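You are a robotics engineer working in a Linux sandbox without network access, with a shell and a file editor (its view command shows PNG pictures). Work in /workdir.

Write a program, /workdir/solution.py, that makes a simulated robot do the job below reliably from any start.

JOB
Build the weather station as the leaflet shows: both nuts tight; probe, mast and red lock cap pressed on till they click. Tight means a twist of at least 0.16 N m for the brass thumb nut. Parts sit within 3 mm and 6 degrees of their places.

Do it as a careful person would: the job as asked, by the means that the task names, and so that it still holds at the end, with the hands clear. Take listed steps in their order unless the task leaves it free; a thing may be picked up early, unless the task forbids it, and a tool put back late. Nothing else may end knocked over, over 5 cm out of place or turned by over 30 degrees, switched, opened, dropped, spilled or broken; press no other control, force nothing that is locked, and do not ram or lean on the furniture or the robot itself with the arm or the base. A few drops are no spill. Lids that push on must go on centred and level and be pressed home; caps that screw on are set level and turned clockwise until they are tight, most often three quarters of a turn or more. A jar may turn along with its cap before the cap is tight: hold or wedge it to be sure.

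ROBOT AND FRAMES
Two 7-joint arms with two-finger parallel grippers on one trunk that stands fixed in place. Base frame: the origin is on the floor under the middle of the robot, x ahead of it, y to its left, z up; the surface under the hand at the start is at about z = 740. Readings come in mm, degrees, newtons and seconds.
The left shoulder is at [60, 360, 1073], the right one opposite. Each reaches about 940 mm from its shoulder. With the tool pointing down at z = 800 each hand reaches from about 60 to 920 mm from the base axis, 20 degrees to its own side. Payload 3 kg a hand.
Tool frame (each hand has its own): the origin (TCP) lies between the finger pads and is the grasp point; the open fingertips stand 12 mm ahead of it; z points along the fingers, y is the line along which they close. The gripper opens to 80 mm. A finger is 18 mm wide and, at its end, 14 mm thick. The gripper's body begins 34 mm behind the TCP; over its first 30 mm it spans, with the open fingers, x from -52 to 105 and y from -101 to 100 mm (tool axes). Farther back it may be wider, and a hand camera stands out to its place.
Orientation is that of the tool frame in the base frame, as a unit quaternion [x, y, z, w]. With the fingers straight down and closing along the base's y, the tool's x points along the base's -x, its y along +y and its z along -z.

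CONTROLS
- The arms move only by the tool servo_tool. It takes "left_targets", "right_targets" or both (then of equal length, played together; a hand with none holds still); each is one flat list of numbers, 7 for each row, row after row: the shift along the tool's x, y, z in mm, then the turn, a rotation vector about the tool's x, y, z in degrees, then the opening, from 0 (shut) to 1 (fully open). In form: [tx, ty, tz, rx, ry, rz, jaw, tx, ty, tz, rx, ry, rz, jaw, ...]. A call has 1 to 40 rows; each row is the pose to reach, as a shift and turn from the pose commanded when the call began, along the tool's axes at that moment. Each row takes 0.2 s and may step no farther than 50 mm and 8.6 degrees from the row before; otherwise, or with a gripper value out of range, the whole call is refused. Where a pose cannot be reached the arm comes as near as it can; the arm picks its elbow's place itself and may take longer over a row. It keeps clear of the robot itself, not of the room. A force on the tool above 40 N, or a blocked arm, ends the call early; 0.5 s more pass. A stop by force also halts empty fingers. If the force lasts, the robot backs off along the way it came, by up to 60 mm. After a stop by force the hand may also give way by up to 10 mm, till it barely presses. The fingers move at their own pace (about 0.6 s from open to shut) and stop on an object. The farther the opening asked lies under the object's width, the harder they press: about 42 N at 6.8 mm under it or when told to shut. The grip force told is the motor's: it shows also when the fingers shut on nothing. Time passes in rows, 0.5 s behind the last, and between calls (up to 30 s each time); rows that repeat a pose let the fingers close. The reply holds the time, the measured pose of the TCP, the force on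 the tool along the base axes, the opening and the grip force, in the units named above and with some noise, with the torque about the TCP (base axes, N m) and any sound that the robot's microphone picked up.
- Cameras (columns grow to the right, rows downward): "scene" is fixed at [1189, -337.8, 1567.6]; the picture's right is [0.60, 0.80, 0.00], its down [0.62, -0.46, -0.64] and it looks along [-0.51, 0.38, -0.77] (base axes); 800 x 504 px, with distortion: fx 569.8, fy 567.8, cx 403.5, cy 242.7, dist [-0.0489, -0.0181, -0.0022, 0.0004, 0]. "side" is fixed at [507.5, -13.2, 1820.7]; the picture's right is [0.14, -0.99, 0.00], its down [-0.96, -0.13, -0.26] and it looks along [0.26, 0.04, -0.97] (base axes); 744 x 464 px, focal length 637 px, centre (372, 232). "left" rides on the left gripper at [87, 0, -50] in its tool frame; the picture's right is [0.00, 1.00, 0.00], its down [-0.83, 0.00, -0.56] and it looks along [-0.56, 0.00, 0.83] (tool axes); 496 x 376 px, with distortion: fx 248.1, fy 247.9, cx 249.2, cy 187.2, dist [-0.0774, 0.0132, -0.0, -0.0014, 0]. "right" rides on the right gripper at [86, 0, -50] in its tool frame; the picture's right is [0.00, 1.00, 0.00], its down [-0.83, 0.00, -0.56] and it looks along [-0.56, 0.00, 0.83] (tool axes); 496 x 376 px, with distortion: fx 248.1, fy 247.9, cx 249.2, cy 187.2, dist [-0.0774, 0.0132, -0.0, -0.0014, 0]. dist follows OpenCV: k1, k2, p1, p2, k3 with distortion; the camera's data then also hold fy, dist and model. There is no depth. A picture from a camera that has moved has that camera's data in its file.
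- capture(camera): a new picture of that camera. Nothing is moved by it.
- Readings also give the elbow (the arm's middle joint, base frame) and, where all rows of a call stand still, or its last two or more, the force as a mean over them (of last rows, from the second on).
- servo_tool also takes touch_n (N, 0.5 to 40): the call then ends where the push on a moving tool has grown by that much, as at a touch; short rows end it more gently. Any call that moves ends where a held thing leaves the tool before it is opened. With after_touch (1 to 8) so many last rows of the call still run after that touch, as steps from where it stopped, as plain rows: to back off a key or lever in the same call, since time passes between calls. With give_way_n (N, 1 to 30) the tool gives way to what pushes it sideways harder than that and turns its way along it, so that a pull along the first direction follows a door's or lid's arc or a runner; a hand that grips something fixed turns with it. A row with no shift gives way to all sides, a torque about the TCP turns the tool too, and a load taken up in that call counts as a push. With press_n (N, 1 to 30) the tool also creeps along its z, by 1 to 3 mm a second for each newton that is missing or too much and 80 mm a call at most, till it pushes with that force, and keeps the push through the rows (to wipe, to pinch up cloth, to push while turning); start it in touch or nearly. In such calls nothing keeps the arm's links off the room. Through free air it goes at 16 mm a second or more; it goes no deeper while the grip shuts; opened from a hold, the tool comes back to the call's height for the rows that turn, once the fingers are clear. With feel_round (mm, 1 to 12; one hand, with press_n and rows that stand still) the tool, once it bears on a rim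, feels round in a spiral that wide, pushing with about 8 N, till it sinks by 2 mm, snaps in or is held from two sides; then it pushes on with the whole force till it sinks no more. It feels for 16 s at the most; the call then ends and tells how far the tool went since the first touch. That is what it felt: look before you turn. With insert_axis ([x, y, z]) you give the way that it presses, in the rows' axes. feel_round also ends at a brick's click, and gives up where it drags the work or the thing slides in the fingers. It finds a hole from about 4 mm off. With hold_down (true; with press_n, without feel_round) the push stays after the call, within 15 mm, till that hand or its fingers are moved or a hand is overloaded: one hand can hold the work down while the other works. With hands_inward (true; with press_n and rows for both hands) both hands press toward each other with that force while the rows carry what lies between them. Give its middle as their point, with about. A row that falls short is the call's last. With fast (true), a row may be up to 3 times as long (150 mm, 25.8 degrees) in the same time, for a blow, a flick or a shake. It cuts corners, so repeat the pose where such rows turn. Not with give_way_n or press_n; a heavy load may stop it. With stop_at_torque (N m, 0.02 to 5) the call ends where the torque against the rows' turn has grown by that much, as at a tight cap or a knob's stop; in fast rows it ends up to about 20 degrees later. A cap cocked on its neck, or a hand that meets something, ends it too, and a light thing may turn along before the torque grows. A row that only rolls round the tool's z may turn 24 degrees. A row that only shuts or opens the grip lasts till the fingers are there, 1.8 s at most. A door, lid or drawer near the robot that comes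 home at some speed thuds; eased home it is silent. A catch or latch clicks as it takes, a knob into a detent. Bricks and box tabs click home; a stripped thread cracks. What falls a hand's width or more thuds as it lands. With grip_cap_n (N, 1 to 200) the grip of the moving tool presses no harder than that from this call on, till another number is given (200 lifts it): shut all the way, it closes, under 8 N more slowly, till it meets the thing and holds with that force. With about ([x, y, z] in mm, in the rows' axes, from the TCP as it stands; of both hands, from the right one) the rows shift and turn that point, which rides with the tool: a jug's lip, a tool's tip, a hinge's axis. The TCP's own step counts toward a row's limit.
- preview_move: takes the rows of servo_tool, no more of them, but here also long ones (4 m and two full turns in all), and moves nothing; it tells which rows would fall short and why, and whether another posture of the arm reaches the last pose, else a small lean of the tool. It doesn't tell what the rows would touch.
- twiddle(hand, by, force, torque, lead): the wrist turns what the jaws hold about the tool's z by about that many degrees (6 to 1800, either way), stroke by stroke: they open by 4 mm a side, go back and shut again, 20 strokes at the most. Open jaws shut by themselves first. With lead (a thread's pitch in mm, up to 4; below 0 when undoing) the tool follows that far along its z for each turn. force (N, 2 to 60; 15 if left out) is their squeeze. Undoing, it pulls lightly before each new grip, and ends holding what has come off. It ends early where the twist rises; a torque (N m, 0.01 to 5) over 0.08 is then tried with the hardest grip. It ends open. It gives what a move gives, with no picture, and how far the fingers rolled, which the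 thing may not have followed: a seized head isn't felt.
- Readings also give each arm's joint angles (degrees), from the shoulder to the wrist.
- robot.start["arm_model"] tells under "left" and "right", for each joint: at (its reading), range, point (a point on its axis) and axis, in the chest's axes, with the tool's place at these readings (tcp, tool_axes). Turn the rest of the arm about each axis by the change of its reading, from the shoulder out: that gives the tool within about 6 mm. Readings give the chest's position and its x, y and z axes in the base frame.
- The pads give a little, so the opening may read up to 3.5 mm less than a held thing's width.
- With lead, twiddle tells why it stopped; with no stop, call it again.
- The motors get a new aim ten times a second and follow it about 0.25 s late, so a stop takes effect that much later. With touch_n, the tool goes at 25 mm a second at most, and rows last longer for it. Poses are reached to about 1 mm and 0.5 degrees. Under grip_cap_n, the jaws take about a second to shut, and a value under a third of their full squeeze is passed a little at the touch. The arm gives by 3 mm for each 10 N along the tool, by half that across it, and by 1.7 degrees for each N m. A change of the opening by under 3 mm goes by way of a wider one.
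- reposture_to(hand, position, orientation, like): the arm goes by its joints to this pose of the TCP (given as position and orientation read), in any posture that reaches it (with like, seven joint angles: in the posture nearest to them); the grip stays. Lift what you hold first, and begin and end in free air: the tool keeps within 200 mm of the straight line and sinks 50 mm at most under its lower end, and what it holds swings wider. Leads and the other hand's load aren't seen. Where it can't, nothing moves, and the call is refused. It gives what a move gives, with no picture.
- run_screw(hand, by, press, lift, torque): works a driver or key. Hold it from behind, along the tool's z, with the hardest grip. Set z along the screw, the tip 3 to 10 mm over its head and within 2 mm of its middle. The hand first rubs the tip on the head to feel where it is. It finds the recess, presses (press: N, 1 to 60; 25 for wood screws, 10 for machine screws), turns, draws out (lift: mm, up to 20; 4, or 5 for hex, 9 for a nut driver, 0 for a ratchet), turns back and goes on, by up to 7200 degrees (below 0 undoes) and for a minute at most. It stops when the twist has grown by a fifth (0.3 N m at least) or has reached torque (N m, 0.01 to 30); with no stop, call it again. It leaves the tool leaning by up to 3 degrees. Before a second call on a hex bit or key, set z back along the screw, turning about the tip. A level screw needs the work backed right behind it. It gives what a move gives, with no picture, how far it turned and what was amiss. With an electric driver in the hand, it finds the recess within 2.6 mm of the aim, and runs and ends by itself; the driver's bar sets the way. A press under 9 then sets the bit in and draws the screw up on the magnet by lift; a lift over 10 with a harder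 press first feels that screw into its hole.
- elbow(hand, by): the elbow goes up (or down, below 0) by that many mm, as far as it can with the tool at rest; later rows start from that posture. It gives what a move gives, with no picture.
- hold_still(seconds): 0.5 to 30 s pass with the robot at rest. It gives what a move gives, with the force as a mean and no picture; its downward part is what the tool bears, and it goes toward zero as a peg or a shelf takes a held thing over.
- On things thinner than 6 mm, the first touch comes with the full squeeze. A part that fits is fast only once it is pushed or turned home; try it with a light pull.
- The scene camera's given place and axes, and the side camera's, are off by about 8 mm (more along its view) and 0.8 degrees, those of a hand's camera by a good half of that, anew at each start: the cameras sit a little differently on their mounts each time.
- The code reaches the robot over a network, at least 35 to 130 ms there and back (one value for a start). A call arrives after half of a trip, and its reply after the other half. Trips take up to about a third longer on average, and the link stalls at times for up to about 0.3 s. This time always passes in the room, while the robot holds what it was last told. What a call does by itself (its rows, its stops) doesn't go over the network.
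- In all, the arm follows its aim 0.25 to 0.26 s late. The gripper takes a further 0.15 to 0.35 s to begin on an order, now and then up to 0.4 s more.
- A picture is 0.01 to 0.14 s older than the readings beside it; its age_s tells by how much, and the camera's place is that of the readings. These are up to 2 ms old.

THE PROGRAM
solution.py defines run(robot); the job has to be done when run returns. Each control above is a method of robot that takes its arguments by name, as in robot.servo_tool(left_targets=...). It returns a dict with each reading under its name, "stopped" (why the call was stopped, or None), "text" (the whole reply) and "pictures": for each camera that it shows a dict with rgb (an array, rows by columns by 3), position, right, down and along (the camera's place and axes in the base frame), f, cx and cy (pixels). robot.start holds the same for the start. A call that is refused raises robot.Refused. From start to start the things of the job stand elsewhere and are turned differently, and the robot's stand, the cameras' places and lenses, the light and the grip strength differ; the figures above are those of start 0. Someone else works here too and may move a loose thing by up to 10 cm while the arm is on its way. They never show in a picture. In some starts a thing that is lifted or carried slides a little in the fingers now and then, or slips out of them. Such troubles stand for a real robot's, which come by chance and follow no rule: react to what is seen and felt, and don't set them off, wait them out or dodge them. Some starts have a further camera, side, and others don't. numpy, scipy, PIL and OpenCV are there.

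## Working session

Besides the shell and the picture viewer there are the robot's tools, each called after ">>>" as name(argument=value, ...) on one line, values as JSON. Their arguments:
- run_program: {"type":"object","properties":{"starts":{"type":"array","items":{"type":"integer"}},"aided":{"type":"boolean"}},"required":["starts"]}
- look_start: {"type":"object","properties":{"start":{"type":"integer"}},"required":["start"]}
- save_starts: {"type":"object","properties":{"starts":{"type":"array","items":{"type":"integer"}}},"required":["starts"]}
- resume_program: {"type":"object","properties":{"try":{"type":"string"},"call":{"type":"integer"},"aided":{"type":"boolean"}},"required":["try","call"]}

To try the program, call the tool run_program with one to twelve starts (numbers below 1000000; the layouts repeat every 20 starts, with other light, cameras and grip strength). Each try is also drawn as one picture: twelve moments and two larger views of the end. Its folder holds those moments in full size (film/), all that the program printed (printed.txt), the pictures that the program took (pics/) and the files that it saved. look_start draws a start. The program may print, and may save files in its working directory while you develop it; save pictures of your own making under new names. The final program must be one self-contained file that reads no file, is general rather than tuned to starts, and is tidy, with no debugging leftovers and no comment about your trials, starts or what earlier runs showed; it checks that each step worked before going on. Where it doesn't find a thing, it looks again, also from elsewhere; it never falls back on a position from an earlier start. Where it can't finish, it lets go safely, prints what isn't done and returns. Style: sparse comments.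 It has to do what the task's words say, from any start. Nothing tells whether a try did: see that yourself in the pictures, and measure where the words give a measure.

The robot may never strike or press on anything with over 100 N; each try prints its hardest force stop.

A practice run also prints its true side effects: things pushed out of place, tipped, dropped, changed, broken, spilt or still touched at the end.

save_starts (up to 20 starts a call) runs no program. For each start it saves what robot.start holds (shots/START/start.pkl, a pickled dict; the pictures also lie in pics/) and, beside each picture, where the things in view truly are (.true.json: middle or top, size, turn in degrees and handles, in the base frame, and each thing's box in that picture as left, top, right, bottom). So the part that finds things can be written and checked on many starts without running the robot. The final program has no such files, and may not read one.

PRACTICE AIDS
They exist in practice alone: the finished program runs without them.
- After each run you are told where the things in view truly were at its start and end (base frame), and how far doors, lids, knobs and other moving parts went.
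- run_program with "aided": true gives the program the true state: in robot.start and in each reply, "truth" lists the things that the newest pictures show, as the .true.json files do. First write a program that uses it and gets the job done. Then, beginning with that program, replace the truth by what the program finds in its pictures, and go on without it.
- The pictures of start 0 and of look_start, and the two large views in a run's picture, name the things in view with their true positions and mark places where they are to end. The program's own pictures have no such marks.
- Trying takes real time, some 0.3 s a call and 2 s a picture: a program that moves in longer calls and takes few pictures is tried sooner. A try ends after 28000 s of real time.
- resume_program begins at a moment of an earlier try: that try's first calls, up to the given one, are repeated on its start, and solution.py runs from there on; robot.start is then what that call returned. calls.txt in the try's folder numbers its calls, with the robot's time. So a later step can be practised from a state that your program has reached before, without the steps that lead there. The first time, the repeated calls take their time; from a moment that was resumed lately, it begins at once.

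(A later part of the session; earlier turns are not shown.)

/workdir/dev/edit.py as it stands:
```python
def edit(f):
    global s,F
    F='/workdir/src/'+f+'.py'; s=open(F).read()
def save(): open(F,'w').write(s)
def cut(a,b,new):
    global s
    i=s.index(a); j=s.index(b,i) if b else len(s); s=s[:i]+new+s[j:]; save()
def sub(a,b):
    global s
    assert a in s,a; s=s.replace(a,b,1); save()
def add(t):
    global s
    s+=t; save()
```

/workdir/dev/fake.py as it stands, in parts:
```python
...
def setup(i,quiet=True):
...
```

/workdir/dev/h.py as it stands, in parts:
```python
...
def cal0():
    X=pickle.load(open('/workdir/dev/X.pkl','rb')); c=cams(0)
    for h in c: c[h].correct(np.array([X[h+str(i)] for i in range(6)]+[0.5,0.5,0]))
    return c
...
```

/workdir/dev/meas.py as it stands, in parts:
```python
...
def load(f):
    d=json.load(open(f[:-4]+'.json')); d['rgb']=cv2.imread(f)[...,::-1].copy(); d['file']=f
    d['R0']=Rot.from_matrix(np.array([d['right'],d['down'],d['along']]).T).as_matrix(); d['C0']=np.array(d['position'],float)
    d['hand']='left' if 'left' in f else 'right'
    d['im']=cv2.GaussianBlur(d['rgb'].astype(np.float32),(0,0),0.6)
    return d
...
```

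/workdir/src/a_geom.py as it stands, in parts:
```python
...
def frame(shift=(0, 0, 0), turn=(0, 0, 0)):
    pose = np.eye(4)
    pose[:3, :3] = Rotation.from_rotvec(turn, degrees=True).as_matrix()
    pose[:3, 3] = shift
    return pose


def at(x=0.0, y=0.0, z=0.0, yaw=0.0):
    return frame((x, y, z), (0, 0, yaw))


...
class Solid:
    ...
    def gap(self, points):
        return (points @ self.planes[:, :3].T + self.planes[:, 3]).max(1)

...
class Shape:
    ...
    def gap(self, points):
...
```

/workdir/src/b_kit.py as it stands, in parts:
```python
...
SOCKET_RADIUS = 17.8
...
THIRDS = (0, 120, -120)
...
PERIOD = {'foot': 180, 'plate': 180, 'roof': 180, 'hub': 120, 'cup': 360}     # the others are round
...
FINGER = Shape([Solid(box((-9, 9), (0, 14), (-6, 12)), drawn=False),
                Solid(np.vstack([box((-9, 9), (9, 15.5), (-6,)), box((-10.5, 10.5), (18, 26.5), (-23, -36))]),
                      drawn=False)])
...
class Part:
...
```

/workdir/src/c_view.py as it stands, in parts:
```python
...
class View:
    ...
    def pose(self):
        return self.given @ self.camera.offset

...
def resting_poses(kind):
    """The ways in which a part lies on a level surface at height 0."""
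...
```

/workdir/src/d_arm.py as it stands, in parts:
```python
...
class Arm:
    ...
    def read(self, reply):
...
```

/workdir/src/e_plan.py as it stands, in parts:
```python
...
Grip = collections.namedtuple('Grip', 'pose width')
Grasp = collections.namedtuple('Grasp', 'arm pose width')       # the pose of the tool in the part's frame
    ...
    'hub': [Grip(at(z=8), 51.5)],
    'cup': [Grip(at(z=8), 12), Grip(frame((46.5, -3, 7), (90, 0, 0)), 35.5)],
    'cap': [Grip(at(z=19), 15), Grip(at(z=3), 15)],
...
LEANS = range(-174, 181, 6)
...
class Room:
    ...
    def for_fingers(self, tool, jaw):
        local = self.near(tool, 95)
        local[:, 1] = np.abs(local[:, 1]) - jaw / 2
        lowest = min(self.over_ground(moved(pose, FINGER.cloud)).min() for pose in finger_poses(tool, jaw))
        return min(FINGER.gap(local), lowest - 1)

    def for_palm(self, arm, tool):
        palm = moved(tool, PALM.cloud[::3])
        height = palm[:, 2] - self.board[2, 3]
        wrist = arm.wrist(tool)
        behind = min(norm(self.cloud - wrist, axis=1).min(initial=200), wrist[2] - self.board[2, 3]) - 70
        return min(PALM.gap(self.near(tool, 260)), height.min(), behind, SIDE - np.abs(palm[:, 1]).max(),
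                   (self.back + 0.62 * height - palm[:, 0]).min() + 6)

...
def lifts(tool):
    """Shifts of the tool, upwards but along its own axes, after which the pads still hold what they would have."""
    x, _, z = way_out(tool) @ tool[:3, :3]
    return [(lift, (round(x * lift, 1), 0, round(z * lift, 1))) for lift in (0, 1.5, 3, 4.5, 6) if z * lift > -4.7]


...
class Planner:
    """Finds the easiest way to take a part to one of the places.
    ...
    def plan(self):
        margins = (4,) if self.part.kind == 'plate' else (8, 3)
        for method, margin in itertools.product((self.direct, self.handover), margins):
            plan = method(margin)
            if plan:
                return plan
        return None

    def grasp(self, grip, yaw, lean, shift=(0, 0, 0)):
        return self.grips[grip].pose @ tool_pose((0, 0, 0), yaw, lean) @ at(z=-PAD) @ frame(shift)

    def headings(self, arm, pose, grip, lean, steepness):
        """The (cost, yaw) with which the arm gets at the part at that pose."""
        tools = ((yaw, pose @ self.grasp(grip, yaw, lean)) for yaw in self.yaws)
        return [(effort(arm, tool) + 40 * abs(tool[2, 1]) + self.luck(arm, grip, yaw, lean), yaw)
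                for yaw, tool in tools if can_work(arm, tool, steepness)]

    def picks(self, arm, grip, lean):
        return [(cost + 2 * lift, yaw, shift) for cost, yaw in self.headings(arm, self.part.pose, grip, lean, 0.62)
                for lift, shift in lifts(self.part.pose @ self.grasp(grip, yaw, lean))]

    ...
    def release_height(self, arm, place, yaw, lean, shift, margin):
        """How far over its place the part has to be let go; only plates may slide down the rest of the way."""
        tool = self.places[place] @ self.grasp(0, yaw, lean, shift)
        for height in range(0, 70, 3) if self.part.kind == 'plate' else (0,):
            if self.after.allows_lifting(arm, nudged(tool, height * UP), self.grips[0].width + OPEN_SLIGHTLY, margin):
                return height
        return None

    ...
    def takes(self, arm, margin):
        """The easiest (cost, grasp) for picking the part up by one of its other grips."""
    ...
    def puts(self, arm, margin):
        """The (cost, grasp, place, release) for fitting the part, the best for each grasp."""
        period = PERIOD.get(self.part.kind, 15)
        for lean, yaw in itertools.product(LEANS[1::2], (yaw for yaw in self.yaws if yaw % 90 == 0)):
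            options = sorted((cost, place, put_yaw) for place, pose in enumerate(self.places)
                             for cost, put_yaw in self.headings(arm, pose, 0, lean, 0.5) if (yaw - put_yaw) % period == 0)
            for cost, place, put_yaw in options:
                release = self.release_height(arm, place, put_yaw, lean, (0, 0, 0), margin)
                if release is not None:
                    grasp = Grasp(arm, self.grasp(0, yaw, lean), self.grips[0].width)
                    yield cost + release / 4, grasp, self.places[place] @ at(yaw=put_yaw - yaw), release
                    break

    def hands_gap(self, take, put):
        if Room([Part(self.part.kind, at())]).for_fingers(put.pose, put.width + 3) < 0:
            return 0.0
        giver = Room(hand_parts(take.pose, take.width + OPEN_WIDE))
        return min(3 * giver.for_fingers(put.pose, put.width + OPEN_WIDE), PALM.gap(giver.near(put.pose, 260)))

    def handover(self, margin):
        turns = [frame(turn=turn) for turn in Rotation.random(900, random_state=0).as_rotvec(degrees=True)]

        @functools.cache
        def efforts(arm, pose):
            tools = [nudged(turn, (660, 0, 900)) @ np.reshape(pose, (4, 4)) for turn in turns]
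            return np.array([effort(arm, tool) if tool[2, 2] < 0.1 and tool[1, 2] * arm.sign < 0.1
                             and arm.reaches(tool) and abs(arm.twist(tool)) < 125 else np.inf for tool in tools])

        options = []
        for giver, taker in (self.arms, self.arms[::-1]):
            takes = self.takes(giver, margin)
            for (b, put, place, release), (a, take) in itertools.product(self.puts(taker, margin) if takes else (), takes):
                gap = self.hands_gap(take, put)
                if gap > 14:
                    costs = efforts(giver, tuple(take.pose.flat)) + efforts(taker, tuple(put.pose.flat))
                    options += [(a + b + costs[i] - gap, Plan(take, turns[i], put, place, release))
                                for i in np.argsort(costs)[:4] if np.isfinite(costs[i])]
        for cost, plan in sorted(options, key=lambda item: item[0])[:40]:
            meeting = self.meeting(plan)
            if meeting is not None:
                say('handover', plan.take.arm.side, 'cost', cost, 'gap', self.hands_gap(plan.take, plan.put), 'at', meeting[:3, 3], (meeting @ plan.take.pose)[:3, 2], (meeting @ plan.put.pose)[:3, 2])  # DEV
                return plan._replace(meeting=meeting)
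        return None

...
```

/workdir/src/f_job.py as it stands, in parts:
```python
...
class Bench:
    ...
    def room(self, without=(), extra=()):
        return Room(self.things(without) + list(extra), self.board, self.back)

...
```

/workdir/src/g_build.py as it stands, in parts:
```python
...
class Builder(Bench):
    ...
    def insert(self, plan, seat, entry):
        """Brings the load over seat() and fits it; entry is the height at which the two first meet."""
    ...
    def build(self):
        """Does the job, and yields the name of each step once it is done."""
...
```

```bash
cd /workdir/dev; ls ../runs/019_start0 | grep -v state; cat > /tmp/d.py <<'E'
import sys; sys.path.insert(0,'/workdir/dev')
from fake import *
import h; h.say=lambda *a:0
r,b=setup(0); r.check=False
for k in b.build():
    if k=='hub': break
pickle.dump([[(p.kind,p.pose) for p in L] for L in (b.built,b.loose)],open('/tmp/hubstate.pkl','wb'))
hub=b.built[-1]; p=[p for p in b.loose if p.kind=='cup'][0]
for k in (0,1):
    p.pose=at(700,-160,749,30)@resting_poses('cup')[k]
    P=Planner(b.arms,p,[hub.pose@at(yaw=a)@at(SOCKET_RADIUS,0,12) for a in THIRDS],b.room(),b.room([p]))
    T=list(P.takes(b.right,3)); U=list(P.puts(b.left,3)); print(k,p.pose[:3,:3][2],len(P.picks(b.right,1,0)),len(P.picks(b.right,1,180)),len(T),len(U))
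    print(np.array([[P.hands_gap(t[1],u[1]) for t in T] for u in U]).round())
    for lean in (0,180):
      for c,yaw,sh in P.picks(b.right,1,lean):
        tool=p.pose@P.grasp(1,yaw,lean,sh); print(lean,yaw,sh,P.after.for_fingers(tool,35.5),P.before.for_fingers(tool,38.5),P.before.for_palm(b.right,tool))
E
python3 /tmp/d.py
```

```text
calls.txt
film
film.png
log.txt
pics
printed.txt
solution.py
0 [0. 1. 0.] 0 8 2 2
[[-12. -12.]
 [-12. -12.]]
180 0 (np.float64(-0.0), 0, np.float64(-0.0)) -2.900000021822393 -2.9000000241786665 18.733872705980183
180 0 (np.float64(-0.0), 0, np.float64(-1.5)) -1.4000000218223931 -1.4000000241786665 19.045122705980077
180 0 (np.float64(-0.0), 0, np.float64(-3.0)) 0.09999997817760686 0.09999997582133346 19.35637270598008
180 0 (np.float64(-0.0), 0, np.float64(-4.5)) 1.5999999781776069 1.5999999758213335 19.667622705980186
180 180 (np.float64(0.0), 0, np.float64(-0.0)) -2.900000021822393 -2.9000000241786665 18.733872705980183
180 180 (np.float64(0.0), 0, np.float64(-1.5)) -1.4000000218223931 -1.4000000241786665 19.045122705980077
180 180 (np.float64(0.0), 0, np.float64(-3.0)) 0.09999997817760686 0.09999997582133346 19.35637270598008
180 180 (np.float64(0.0), 0, np.float64(-4.5)) 1.5999999781776069 1.5999999758213335 19.667622705980186
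1 [ 0.11 -0.99  0.  ] 4 0 4 2
[[  5. -12.   6. -26.]
 [  5. -12.   7. -26.]]
0 0 (np.float64(-0.0), 0, np.float64(-0.0)) 7.71235900080103 1.3926285181740923 26.879592829573426
0 0 (np.float64(-0.2), 0, np.float64(-1.5)) 9.225380731250425 1.3926285181740923 28.252961826705018
0 0 (np.float64(-0.3), 0, np.float64(-3.0)) 10.727000286931457 1.3926285181740923 29.710565101860766
0 0 (np.float64(-0.5), 0, np.float64(-4.5)) 12.240022017380738 1.3926285181740923 30.0
```

```bash
cd /workdir; cat > /tmp/e7.py <<'E'
exec(open('/workdir/dev/edit.py').read())
edit('e_plan')
sub("return min(FINGER.gap(local), lowest - 1)","return min(FINGER.gap(local), lowest)")
sub("Grip(frame((46.5, -3, 7), (90, 0, 0)), 35.5)","Grip(frame((46.5, -1.5, 7), (90, 0, 0)), 35.3)")
cut("        period = PERIOD.get","    def hands_gap",'''        period = PERIOD.get(self.part.kind, 15)
        for lean, yaw in itertools.product(LEANS, (yaw for yaw in self.yaws if yaw % 90 == 0)):
            options = sorted((cost + 2 * lift, place, put_yaw, shift) for place, pose in enumerate(self.places)
                             for cost, put_yaw in self.headings(arm, pose, 0, lean, 0.5) if (yaw - put_yaw) % period == 0
                             for lift, shift in lifts(self.grasp(0, yaw, lean)))
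            for cost, place, put_yaw, shift in options:
                release = self.release_height(arm, place, put_yaw, lean, shift, margin)
                if release is not None:
                    grasp = Grasp(arm, self.grasp(0, yaw, lean, shift), self.grips[0].width)
                    yield cost + release / 4, grasp, self.places[place] @ at(yaw=put_yaw - yaw), release
                    break

''')
sub("if gap > 14:","if gap > 10:")
E
python3 /tmp/e7.py; cd dev; cat > /tmp/d.py <<'E'
import sys; sys.path.insert(0,'/workdir/dev')
from fake import *
r,b=setup(0); r.check=False
B,L=pickle.load(open('/tmp/hubstate.pkl','rb')); b.built=[Part(*x) for x in B]; b.loose=[Part(*x) for x in L]
hub=b.built[-1]; cups=[p for p in b.loose if p.kind=='cup']; p=cups[0]
S=[hub.pose@at(yaw=a)@at(SOCKET_RADIUS,0,12) for a in THIRDS]
for k in (0,1):
  for j in range(3):
    p.pose=at(700,-160,749,30)@resting_poses('cup')[k]
    extra=[Part('cup',S[i]) for i in range(3) if i!=j]
    P=Planner(b.arms,p,[S[j]],b.room([],extra),b.room([p],extra)); t=time.time()
    T=list(P.takes(b.right,3)); U=list(P.puts(b.left,3)); print(k,j,len(T),len(U),len(list(P.puts(b.right,3))))
    if T and U: print(np.array([[P.hands_gap(t[1],u[1]) for t in T] for u in U]).round().max(1), [round(np.degrees(np.arcsin(u[1].pose[0,2]))) for u in U])
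    print(P.plan() is not None, round(time.time()-t))
E
timeout 500 python3 /tmp/d.py
```

```text
0 0 5 9 11
[-6.  5. 11. 15. 20. 27. 30. 30. 30.] [-6, 0, 6, 12, 18, 24, 30, 36, 42]
handover right cost 65.69 gap 15.77 at [ 695.22 -131.73  869.  ] [-0.04  0.46 -0.89] [ 0.99 -0.13 -0.11]
True 6
0 1 3 18 12
[ 22.  19.  16.  12.   8.   4. -20.  -3. -12. -12.  -3. -20.   4.   8.  12.  16.  19.  22.] [42, 36, 30, 24, 18, 12, -6, 6, 0, 0, 6, -6, 12, 18, 24, 30, 36, 42]
handover right cost 55.97 gap 15.77 at [659.14  38.05 959.  ] [-0.07  0.11 -0.99] [ 0.59 -0.79 -0.13]
True 9
0 2 3 22 19
[-26. -27. -27. -27. -27. -27. -27. -26. -20.  -3. -12. -12.  -3. -20. -26. -27. -27. -27. -27. -27. -27. -26.] [-54, -48, -42, -36, -30, -24, -18, -12, -6, 6, 0, 0, 6, -6, -12, -18, -24, -30, -36, -42, -48, -54]
False 9
1 0 4 9 11
[ 2.  6. 10. 15. 19. 18. 15. 14. 12.] [-6, 0, 6, 12, 18, 24, 30, 36, 42]
handover right cost 34.27 gap 13.95 at [ 660.22 -131.95  899.  ] [ 0.1   0.99 -0.1 ] [ 0.03 -0.14 -0.99]
True 5
1 1 3 18 12
[ 6.  9. 11. 15. 13.  8. -6.  7.  5.  5.  9. -6. 14. 17. 15. 11.  9.  6.] [42, 36, 30, 24, 18, 12, -6, 6, 0, 0, 6, -6, 12, 18, 24, 30, 36, 42]
handover right cost 35.44 gap 13.95 at [ 660.22 -131.95  899.  ] [ 0.1   0.99 -0.1 ] [ 0.03 -0.14 -0.99]
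True 7
1 2 3 22 19
[-26. -27. -27. -28. -27. -27. -21. -14.  -6.   7.   5.   5.   9.  -6. -14. -21. -27. -27. -28. -27. -27. -26.] [-54, -48, -42, -36, -30, -24, -18, -12, -6, 6, 0, 0, 6, -6, -12, -18, -24, -30, -36, -42, -48, -54]
False 6
```

```bash
cd /workdir; ls; wc -l src/*.py; ls runs | tail -5; cat build.py; cat lg.sh
```

```text
build.py
dev
lg.sh
lib_dev.py
mont.py
pics
runs
shots
show.sh
solution.py
src
src_015
src_020
start0
  202 src/a_geom.py
  142 src/b_kit.py
  481 src/c_view.py
  166 src/d_arm.py
  294 src/e_plan.py
  240 src/f_job.py
  356 src/g_build.py
   32 src/z_dev.py
 1913 total
018_start9
019_start0
019_start6
019_start7
020_start0
import glob,sys,re
final=len(sys.argv)>1 and sys.argv[1]=='final'
s=''
for f in sorted(glob.glob('/workdir/src/*.py')):
    if final and 'z_dev' in f: continue
    s+=open(f).read()
if final: s=''.join(l for l in s.splitlines(True) if not l.rstrip().endswith('# DEV')).rstrip()+'\n'
compile(s,'solution.py','exec')
open('/workdir/solution.py','w').write(s); print(len(s.splitlines()),'lines')
#!/bin/bash
# lg.sh run [from-pattern-count] : log from the Nth plan on
awk -v n=${2:-1} -v m=${3:-999} '/=== plan/{c++} c>=n && c<=m' runs/$1/log.txt | grep -v "^  pic\|^$\|^hold" | sed "s,stops so far: [0-9]*. the hardest at [0-9]* N,," | cut -c1-${4:-200}
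```

```bash
cd /workdir; cat src/a_geom.py src/b_kit.py
```

```text
"""Builds the weather station: probe, louvre plates, roof, nuts, mast, bearing, hub, cups and cap.

The hand cameras are calibrated on the kit itself, and parts are found by fitting their outlines
to the pictures. Lengths are in mm, angles in degrees, poses are 4x4 matrices.
"""
import collections
import copy
import functools
import itertools

import cv2
import numpy as np
from numpy.linalg import inv, norm
from scipy.optimize import least_squares
from scipy.spatial import ConvexHull, cKDTree
from scipy.spatial.transform import Rotation

UP = np.array([0.0, 0.0, 1.0])


class Trouble(Exception):
    """A step did not work out."""


class Stuck(Exception):
    """There is no point in trying again."""


# ---------------------------------------------------------------- geometry

def frame(shift=(0, 0, 0), turn=(0, 0, 0)):
    pose = np.eye(4)
    pose[:3, :3] = Rotation.from_rotvec(turn, degrees=True).as_matrix()
    pose[:3, 3] = shift
    return pose


def at(x=0.0, y=0.0, z=0.0, yaw=0.0):
    return frame((x, y, z), (0, 0, yaw))


def tool_pose(position, yaw=0.0, lean=0.0):
    """Fingers down, then leant towards the heading yaw; the camera trails behind."""
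    return at(*position, yaw) @ frame(turn=(0, 180 - lean, 0))


def moved(pose, points):
    return points @ pose[:3, :3].T + pose[:3, 3]


def nudged(pose, shift=(0, 0, 0), turn=(0, 0, 0)):
    """The pose shifted, and turned about its own origin, along the base axes."""
    result = frame(pose[:3, 3] + shift, turn)
    result[:3, :3] = result[:3, :3] @ pose[:3, :3]
    return result


def turn_of(pose):
    return Rotation.from_matrix(pose[:3, :3]).as_rotvec(degrees=True)


def yaw_of(pose):
    return np.degrees(np.arctan2(pose[1, 0] - pose[0, 1], pose[0, 0] + pose[1, 1]))


def tilt_of(pose):
    return np.degrees(np.arccos(np.clip(pose[2, 2], -1, 1)))


def wrap(angle, period=360.0):
    return (angle + period / 2) % period - period / 2


def unit(vector):
    return vector / (norm(vector) + 1e-9)


def across(vector, axis):
    return vector - axis * (vector @ axis)


def limited(vector, length):
    return vector * min(1.0, length / (norm(vector) + 1e-9))


def at_height(pose, height):
    return nudged(pose, (height - pose[2, 3]) * UP)


def levelled(pose):
    return at(*pose[:3, 3], yaw_of(pose))


def apart(a, b):
    """A distance between poses that counts a degree as a millimetre."""
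    return norm(a[:3, 3] - b[:3, 3]) + np.degrees(np.arccos(np.clip(((a * b)[:3, :3].sum() - 1) / 2, -1, 1)))


def circle(radius, z, x=0.0, y=0.0):
    n = 4 * int(np.clip(2.5 + radius / 3, 3, 8))
    a = np.arange(n) * 2 * np.pi / n
    radius = radius / (1 - (np.pi / n) ** 2 / 3)
    return np.c_[x + radius * np.cos(a), y + radius * np.sin(a), np.full(n, z)]


def rounded(length, width, radius, z):
    ring = circle(radius, z)
    signs = [(1, 1), (-1, 1), (-1, -1), (1, -1)]
    quarter = len(ring) // 4
    return np.vstack([np.roll(ring, -i * quarter, 0)[:quarter + 1]
                      + [sx * (length / 2 - radius), sy * (width / 2 - radius), 0]
                      for i, (sx, sy) in enumerate(signs)])


def lathe(*profile, x=0.0):
    return np.vstack([circle(radius, z, x) for radius, z in profile])


def box(xs, ys, zs):
    return np.stack(np.meshgrid(xs, ys, zs, indexing='ij'), -1).reshape(-1, 3).astype(float)


def along(a, b, pitch=2.5):
    """Samples of the segment from a to b: point, direction and the length each stands for."""
    length = norm(b - a)
    n = int(np.ceil(length / pitch))
    return [[*(a + (b - a) * (i + 0.5) / n), *((b - a) / length), length / n] for i in range(n)]


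class Solid:
    """A convex piece, with samples of its edges and its skin."""

    def __init__(self, points, colour=None, drawn=True):
        hull = ConvexHull(points)
        normals = hull.equations[:, :3]
        self.colour = colour
        self.planes = np.unique(hull.equations.round(5), axis=0)
        self.middle = (points.min(0) + points.max(0)) / 2
        self.radius = norm(points - self.middle, axis=1).max()
        self.edges = np.array([
            [*sample, *normals[i], *normals[j]]
            for i, corners in enumerate(hull.simplices) for k, j in enumerate(hull.neighbors[i])
            if drawn and j > i and normals[i] @ normals[j] < 0.9999
            for sample in along(*points[np.delete(corners, k)])]).reshape(-1, 13)
        a, b, c = points[hull.simplices].transpose(1, 0, 2)
        area = np.cumsum(norm(np.cross(b - a, c - a), axis=1)) / 2
        count = np.arange(int(area[-1] / 9) + 8) + 0.5
        face = np.searchsorted(area, count / len(count) * area[-1])
        u, v = np.sqrt(count * 0.7549 % 1)[:, None], (count * 0.5698 % 1)[:, None]
        self.skin = a[face] * (1 - u) + b[face] * u * (1 - v) + c[face] * u * v
        self.normals = normals[face]
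        self.cloud = np.vstack([self.skin, points[hull.vertices]])

    def gap(self, points):
        return (points @ self.planes[:, :3].T + self.planes[:, 3]).max(1)

    def hides(self, points, eye, margin):
        start = points @ self.planes[:, :3].T + self.planes[:, 3] - margin
        rate = self.planes[:, :3] @ eye + self.planes[:, 3] - margin - start
        rate[np.abs(rate) < 1e-9] = 1e-9
        cut = -start / rate
        return np.where(rate < 0, cut, 0).max(1).clip(0) < np.where(rate > 0, cut, 1).min(1).clip(None, 1)


class Shape:
    """Convex pieces, and the lines that show on them (rims of holes and the like)."""

    def __init__(self, solids, marks=(), creased=False):
        self.solids = solids
        self.cloud = np.vstack([s.cloud for s in solids])
        self.middle = (self.cloud.min(0) + self.cloud.max(0)) / 2
        self.radius = norm(self.cloud - self.middle, axis=1).max()
        self.middles = np.array([s.middle for s in solids])
        self.radii = np.array([s.radius for s in solids])
        self.edges = np.vstack([s.edges for s in solids])
        self.creases = creased & (np.abs((self.edges[:, 7:10] * self.edges[:, 10:]).sum(1)) < 0.01)
        self.marks = np.array([sample for loop in marks for a, b in zip(loop, np.roll(loop, -1, 0))
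                               for sample in along(a, b)]).reshape(-1, 7)

    def outline(self, eye):
        sight = eye - self.edges[:, :3]
        one, other = ((sight * self.edges[:, i:i + 3]).sum(1) > 0 for i in (7, 10))
        return np.vstack([self.edges[(one != other) | (one & self.creases), :7], self.marks])

    def hides(self, points, eye, margin):
        hidden = np.zeros(len(points), bool)
        sight = points - eye
        towards = self.middles - eye
        aside = (towards ** 2).sum(1) - (sight @ towards.T) ** 2 / (sight ** 2).sum(1)[:, None]
        for solid, near in zip(self.solids, (aside < (self.radii + 2) ** 2).T):
            if near.any():
                hidden[near] |= solid.hides(points[near], eye, margin)
        return hidden

    def gap(self, points):
        least = 30.0
        for solid in self.solids:
            near = points[norm(points - solid.middle, axis=1) < solid.radius + least]
            if len(near):
                least = min(least, solid.gap(near).min())
        return least


# ---------------------------------------------------------------- the kit and the hand

SPAN = 42.0         # rods, either side of the foot's middle
ROD_TOP = 139.0
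SOCKET_RADIUS = 17.8
RODS = (-SPAN, SPAN)
THIRDS = (0, 120, -120)
BOWL = frame((46.5, -6.1, 7), (-90, 0, 0))


def cup_bowl():
    return moved(BOWL, lathe(*[(17.8 * np.cos(a), 17.8 * np.sin(a)) for a in np.radians([0, 18, 36, 54, 72, 86])]))


def hub_socket(angle):
    square = np.array([(1, 1, 0), (-1, 1, 0), (-1, -1, 0), (1, -1, 0)]) * 4.05
    return moved(at(yaw=angle) @ at(SOCKET_RADIUS, 0, 12), square)


def louvre():
    return np.vstack([rounded(129.6, 57.8, 28.8, 0), rounded(129.6, 57.8, 28.8, 7.5), rounded(119, 47, 23.4, 12)])


SHAPES = {
    'foot': Shape(
        [Solid(np.vstack([rounded(149, 84.4, 9.6, z) for z in (0, 14)]), 'green', drawn=False),
         Solid(lathe((7.9, 14), (7.9, 28)))]
        + [Solid(lathe((2.9, 30), (2.9, ROD_TOP - 1), (1.8, ROD_TOP), x=x)) for x in RODS]
        + [Solid(lathe((6.5, 14), (6.5, 30), x=x), drawn=False) for x in RODS],
        [rounded(148.6, 84.2, 9.4, 14), circle(3.3, 28)]),
    'plate': Shape([Solid(louvre(), 'white')] + [Solid(lathe((7, 12), (7, 17), x=x), drawn=False) for x in RODS],
                   [circle(12.8, z) for z in (0, 12)] + [circle(3.7, z, x) for x in RODS for z in (0, 17)]),
    'roof': Shape([Solid(louvre(), 'teal')],
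                  [circle(radius, z, x) for radius, x in ((5.1, 0), (3.6, -SPAN), (3.6, SPAN)) for z in (0, 12)]),
    'nut': Shape([Solid(lathe((11.1, 0), (11.1, 13.3)), 'brass')], [circle(11.05, 13.3), circle(3.85, 13.3)]),
    'probe': Shape([Solid(lathe((7.5, 19.6), (7.5, 39.7), (4.9, 44)), 'brass'),
                    Solid(lathe((7.6, 0), (7.6, 19.6)), 'black'),
                    Solid(lathe((1.75, -12), (1.75, 0)))]),
    'mast': Shape([Solid(lathe((8.8, 0), (8.8, 40)), 'steel'),
                   Solid(lathe((3.6, 40), (3.6, 61.7))),
                   Solid(lathe((2.3, 61.7), (2.3, 69), (1.7, 70))),
                   Solid(lathe((4.5, -10), (4.5, 0)))]),
    'bearing': Shape([Solid(lathe((11, 0), (11, 7)), 'seal')], [circle(radius, 7) for radius in (4, 5.8, 9.34)]),
    'hub': Shape([Solid(lathe((25.7, 0), (25.7, 12)), 'orange')], [circle(4, 12)] + [hub_socket(a) for a in THIRDS]),
    'cup': Shape([Solid(cup_bowl(), 'black'),
                  Solid(box((-5.8, 5.8), (-5.8, 5.8), (0, 14)), 'black'),
                  Solid(box((5.8, 30), (-2.6, 2.6), (4.8, 9.4)), 'black'),
                  Solid(box((-3.65, 3.65), (-3.65, 3.65), (-10, 0)), 'black')],
                 [moved(BOWL, circle(16.1, 0))], creased=True),
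    'cap': Shape([Solid(lathe((7.55, 0), (7.55, 19.6), (5.2, 24)), 'red')]),
}

HOLDERS = {
    'probe': Shape([Solid(lathe((11, -14), (11, 0)), 'wood')]),
    'mast': Shape([Solid(lathe((12.9, -12), (12.9, 0)), 'wood')]),
    'bearing': Shape([Solid(box((-5.5, 5.5), (-16, 16), (-6, 0)), 'wood')]),
    'cup': Shape([Solid(box((-9.1, 9.1), (-9.1, 9.1), (-18, 0)), 'wood')]),
}

HOLDER_HEIGHT = {'probe': 14, 'mast': 12, 'bearing': 6, 'cup': 18}
BOARD = Shape([Solid(box((-420, 420), (-150, 150), (-9, 0)), drawn=False)], [rounded(828, 288, 5, 0)])
BOARD_RIM = Shape(BOARD.solids, [rounded(828, 288, 5, 0), rounded(840, 300, 9, 0), rounded(840, 300, 9, -9)])
CLICKING = ('probe', 'mast', 'cap')
REVERSIBLE = {'nut': 13.3, 'bearing': 7, 'hub': 12}     # either side may be up; their thickness
LOUVRES = ('plate', 'roof')
COUNT = {'roof': 1, 'plate': 5, 'foot': 1, 'hub': 1, 'cup': 3, 'cap': 1, 'bearing': 1, 'probe': 1, 'mast': 1, 'nut': 2}
PERIOD = {'foot': 180, 'plate': 180, 'roof': 180, 'hub': 120, 'cup': 360}     # the others are round

# The likeness from which on a part counts as seen; small and dark parts show fewer of their edges.
SURE = dict.fromkeys(COUNT, 0.3) | {'plate': 0.38, 'roof': 0.38, 'hub': 0.36, 'foot': 0.27, 'cup': 0.24, 'bearing': 0.19}

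# Each colour is a measure of log(red / green), log(green / blue) and log brightness, taken
# relative to the mat, with the least value that a part of that colour shows.
COLOURS = {
    'white': (lambda a, b, v: v - 2 * np.maximum(b - 0.15, 0) - 2 * np.abs(a - 0.05), -0.9),
    'teal': (lambda a, b, v: -a, 0.3),
    'green': (lambda a, b, v: 4 * np.maximum(0.2 - np.abs(a + 0.2), 0), 0.1),
    'brass': (lambda a, b, v: b - 2 * np.maximum(a - 0.45, 0) + 2 * np.maximum(v - 0.5, 0), 0.25),
    'seal': (lambda a, b, v: a - b, 0.08),
    'red': (lambda a, b, v: a - b, 0.4),
    'orange': (lambda a, b, v: a + b / 2, 0.4),
    'black': (lambda a, b, v: -v, 0.2),
    'steel': (lambda a, b, v: 2 * np.minimum(a, 0.2) + np.minimum(-v, 0.5) - np.maximum(b - 0.4, 0), -0.6),
    'wood': (lambda a, b, v: a + b, 0.2),
}

FINGER = Shape([Solid(box((-9, 9), (0, 14), (-6, 12)), drawn=False),
                Solid(np.vstack([box((-9, 9), (9, 15.5), (-6,)), box((-10.5, 10.5), (18, 26.5), (-23, -36))]),
                      drawn=False)])
PALM = Shape([Solid(np.vstack([box((-20, 20), (-101, 101), (-34,)), box((-27, 27), (-103, 103), (-67,)),
                               box((-32, 32), (-103, 103), (-105,))]), drawn=False),
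              Solid(box((-52, -20), (-17, 17), (-45, -80)), drawn=False),
              Solid(box((72, 105), (-15, 15), (-34, -66)), drawn=False),
              Solid(np.vstack([box((25, 35), (-8, 8), (-78, -92)), box((80, 95), (-8, 8), (-55, -68))]), drawn=False),
              Solid(lathe((50, -100), (55, -260)), drawn=False)])


def finger_poses(tool, opening):
    return [tool @ at(0, opening / 2), tool @ at(0, -opening / 2, 0, 180)]


def hand_parts(tool, opening):
    return [Part('palm', tool, PALM)] + [Part('finger', pose, FINGER) for pose in finger_poses(tool, opening)]


class Part:
    def __init__(self, kind, pose, shape=None):
        self.kind = kind
        self.pose = pose
        self.shape = shape or SHAPES[kind]

    @property
    def position(self):
        return self.pose[:3, 3]

    @property
    def middle(self):
        return moved(self.pose, self.shape.middle)

    def cloud(self):
        return moved(self.pose, self.shape.cloud)


def holder_of(part):
    return Part('holder', levelled(part.pose), HOLDERS[part.kind])


def ground(board, points):
    """The height of the mat or, beside it, of the table under the points."""
    return board[2, 3] - 9 * (np.abs(moved(inv(board), points)[..., :2]) > (421, 151)).any(-1)


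def on_table(board, points):
    """Which points lie over the table, short of the leaflet."""
    x, y, _ = moved(inv(board), points).T
    return (np.abs(x) < 560) & (y > -205) & (y < 180)


def clearance(board, part):
    cloud = part.cloud()
    return (cloud[:, 2] - ground(board, cloud)).min()
```

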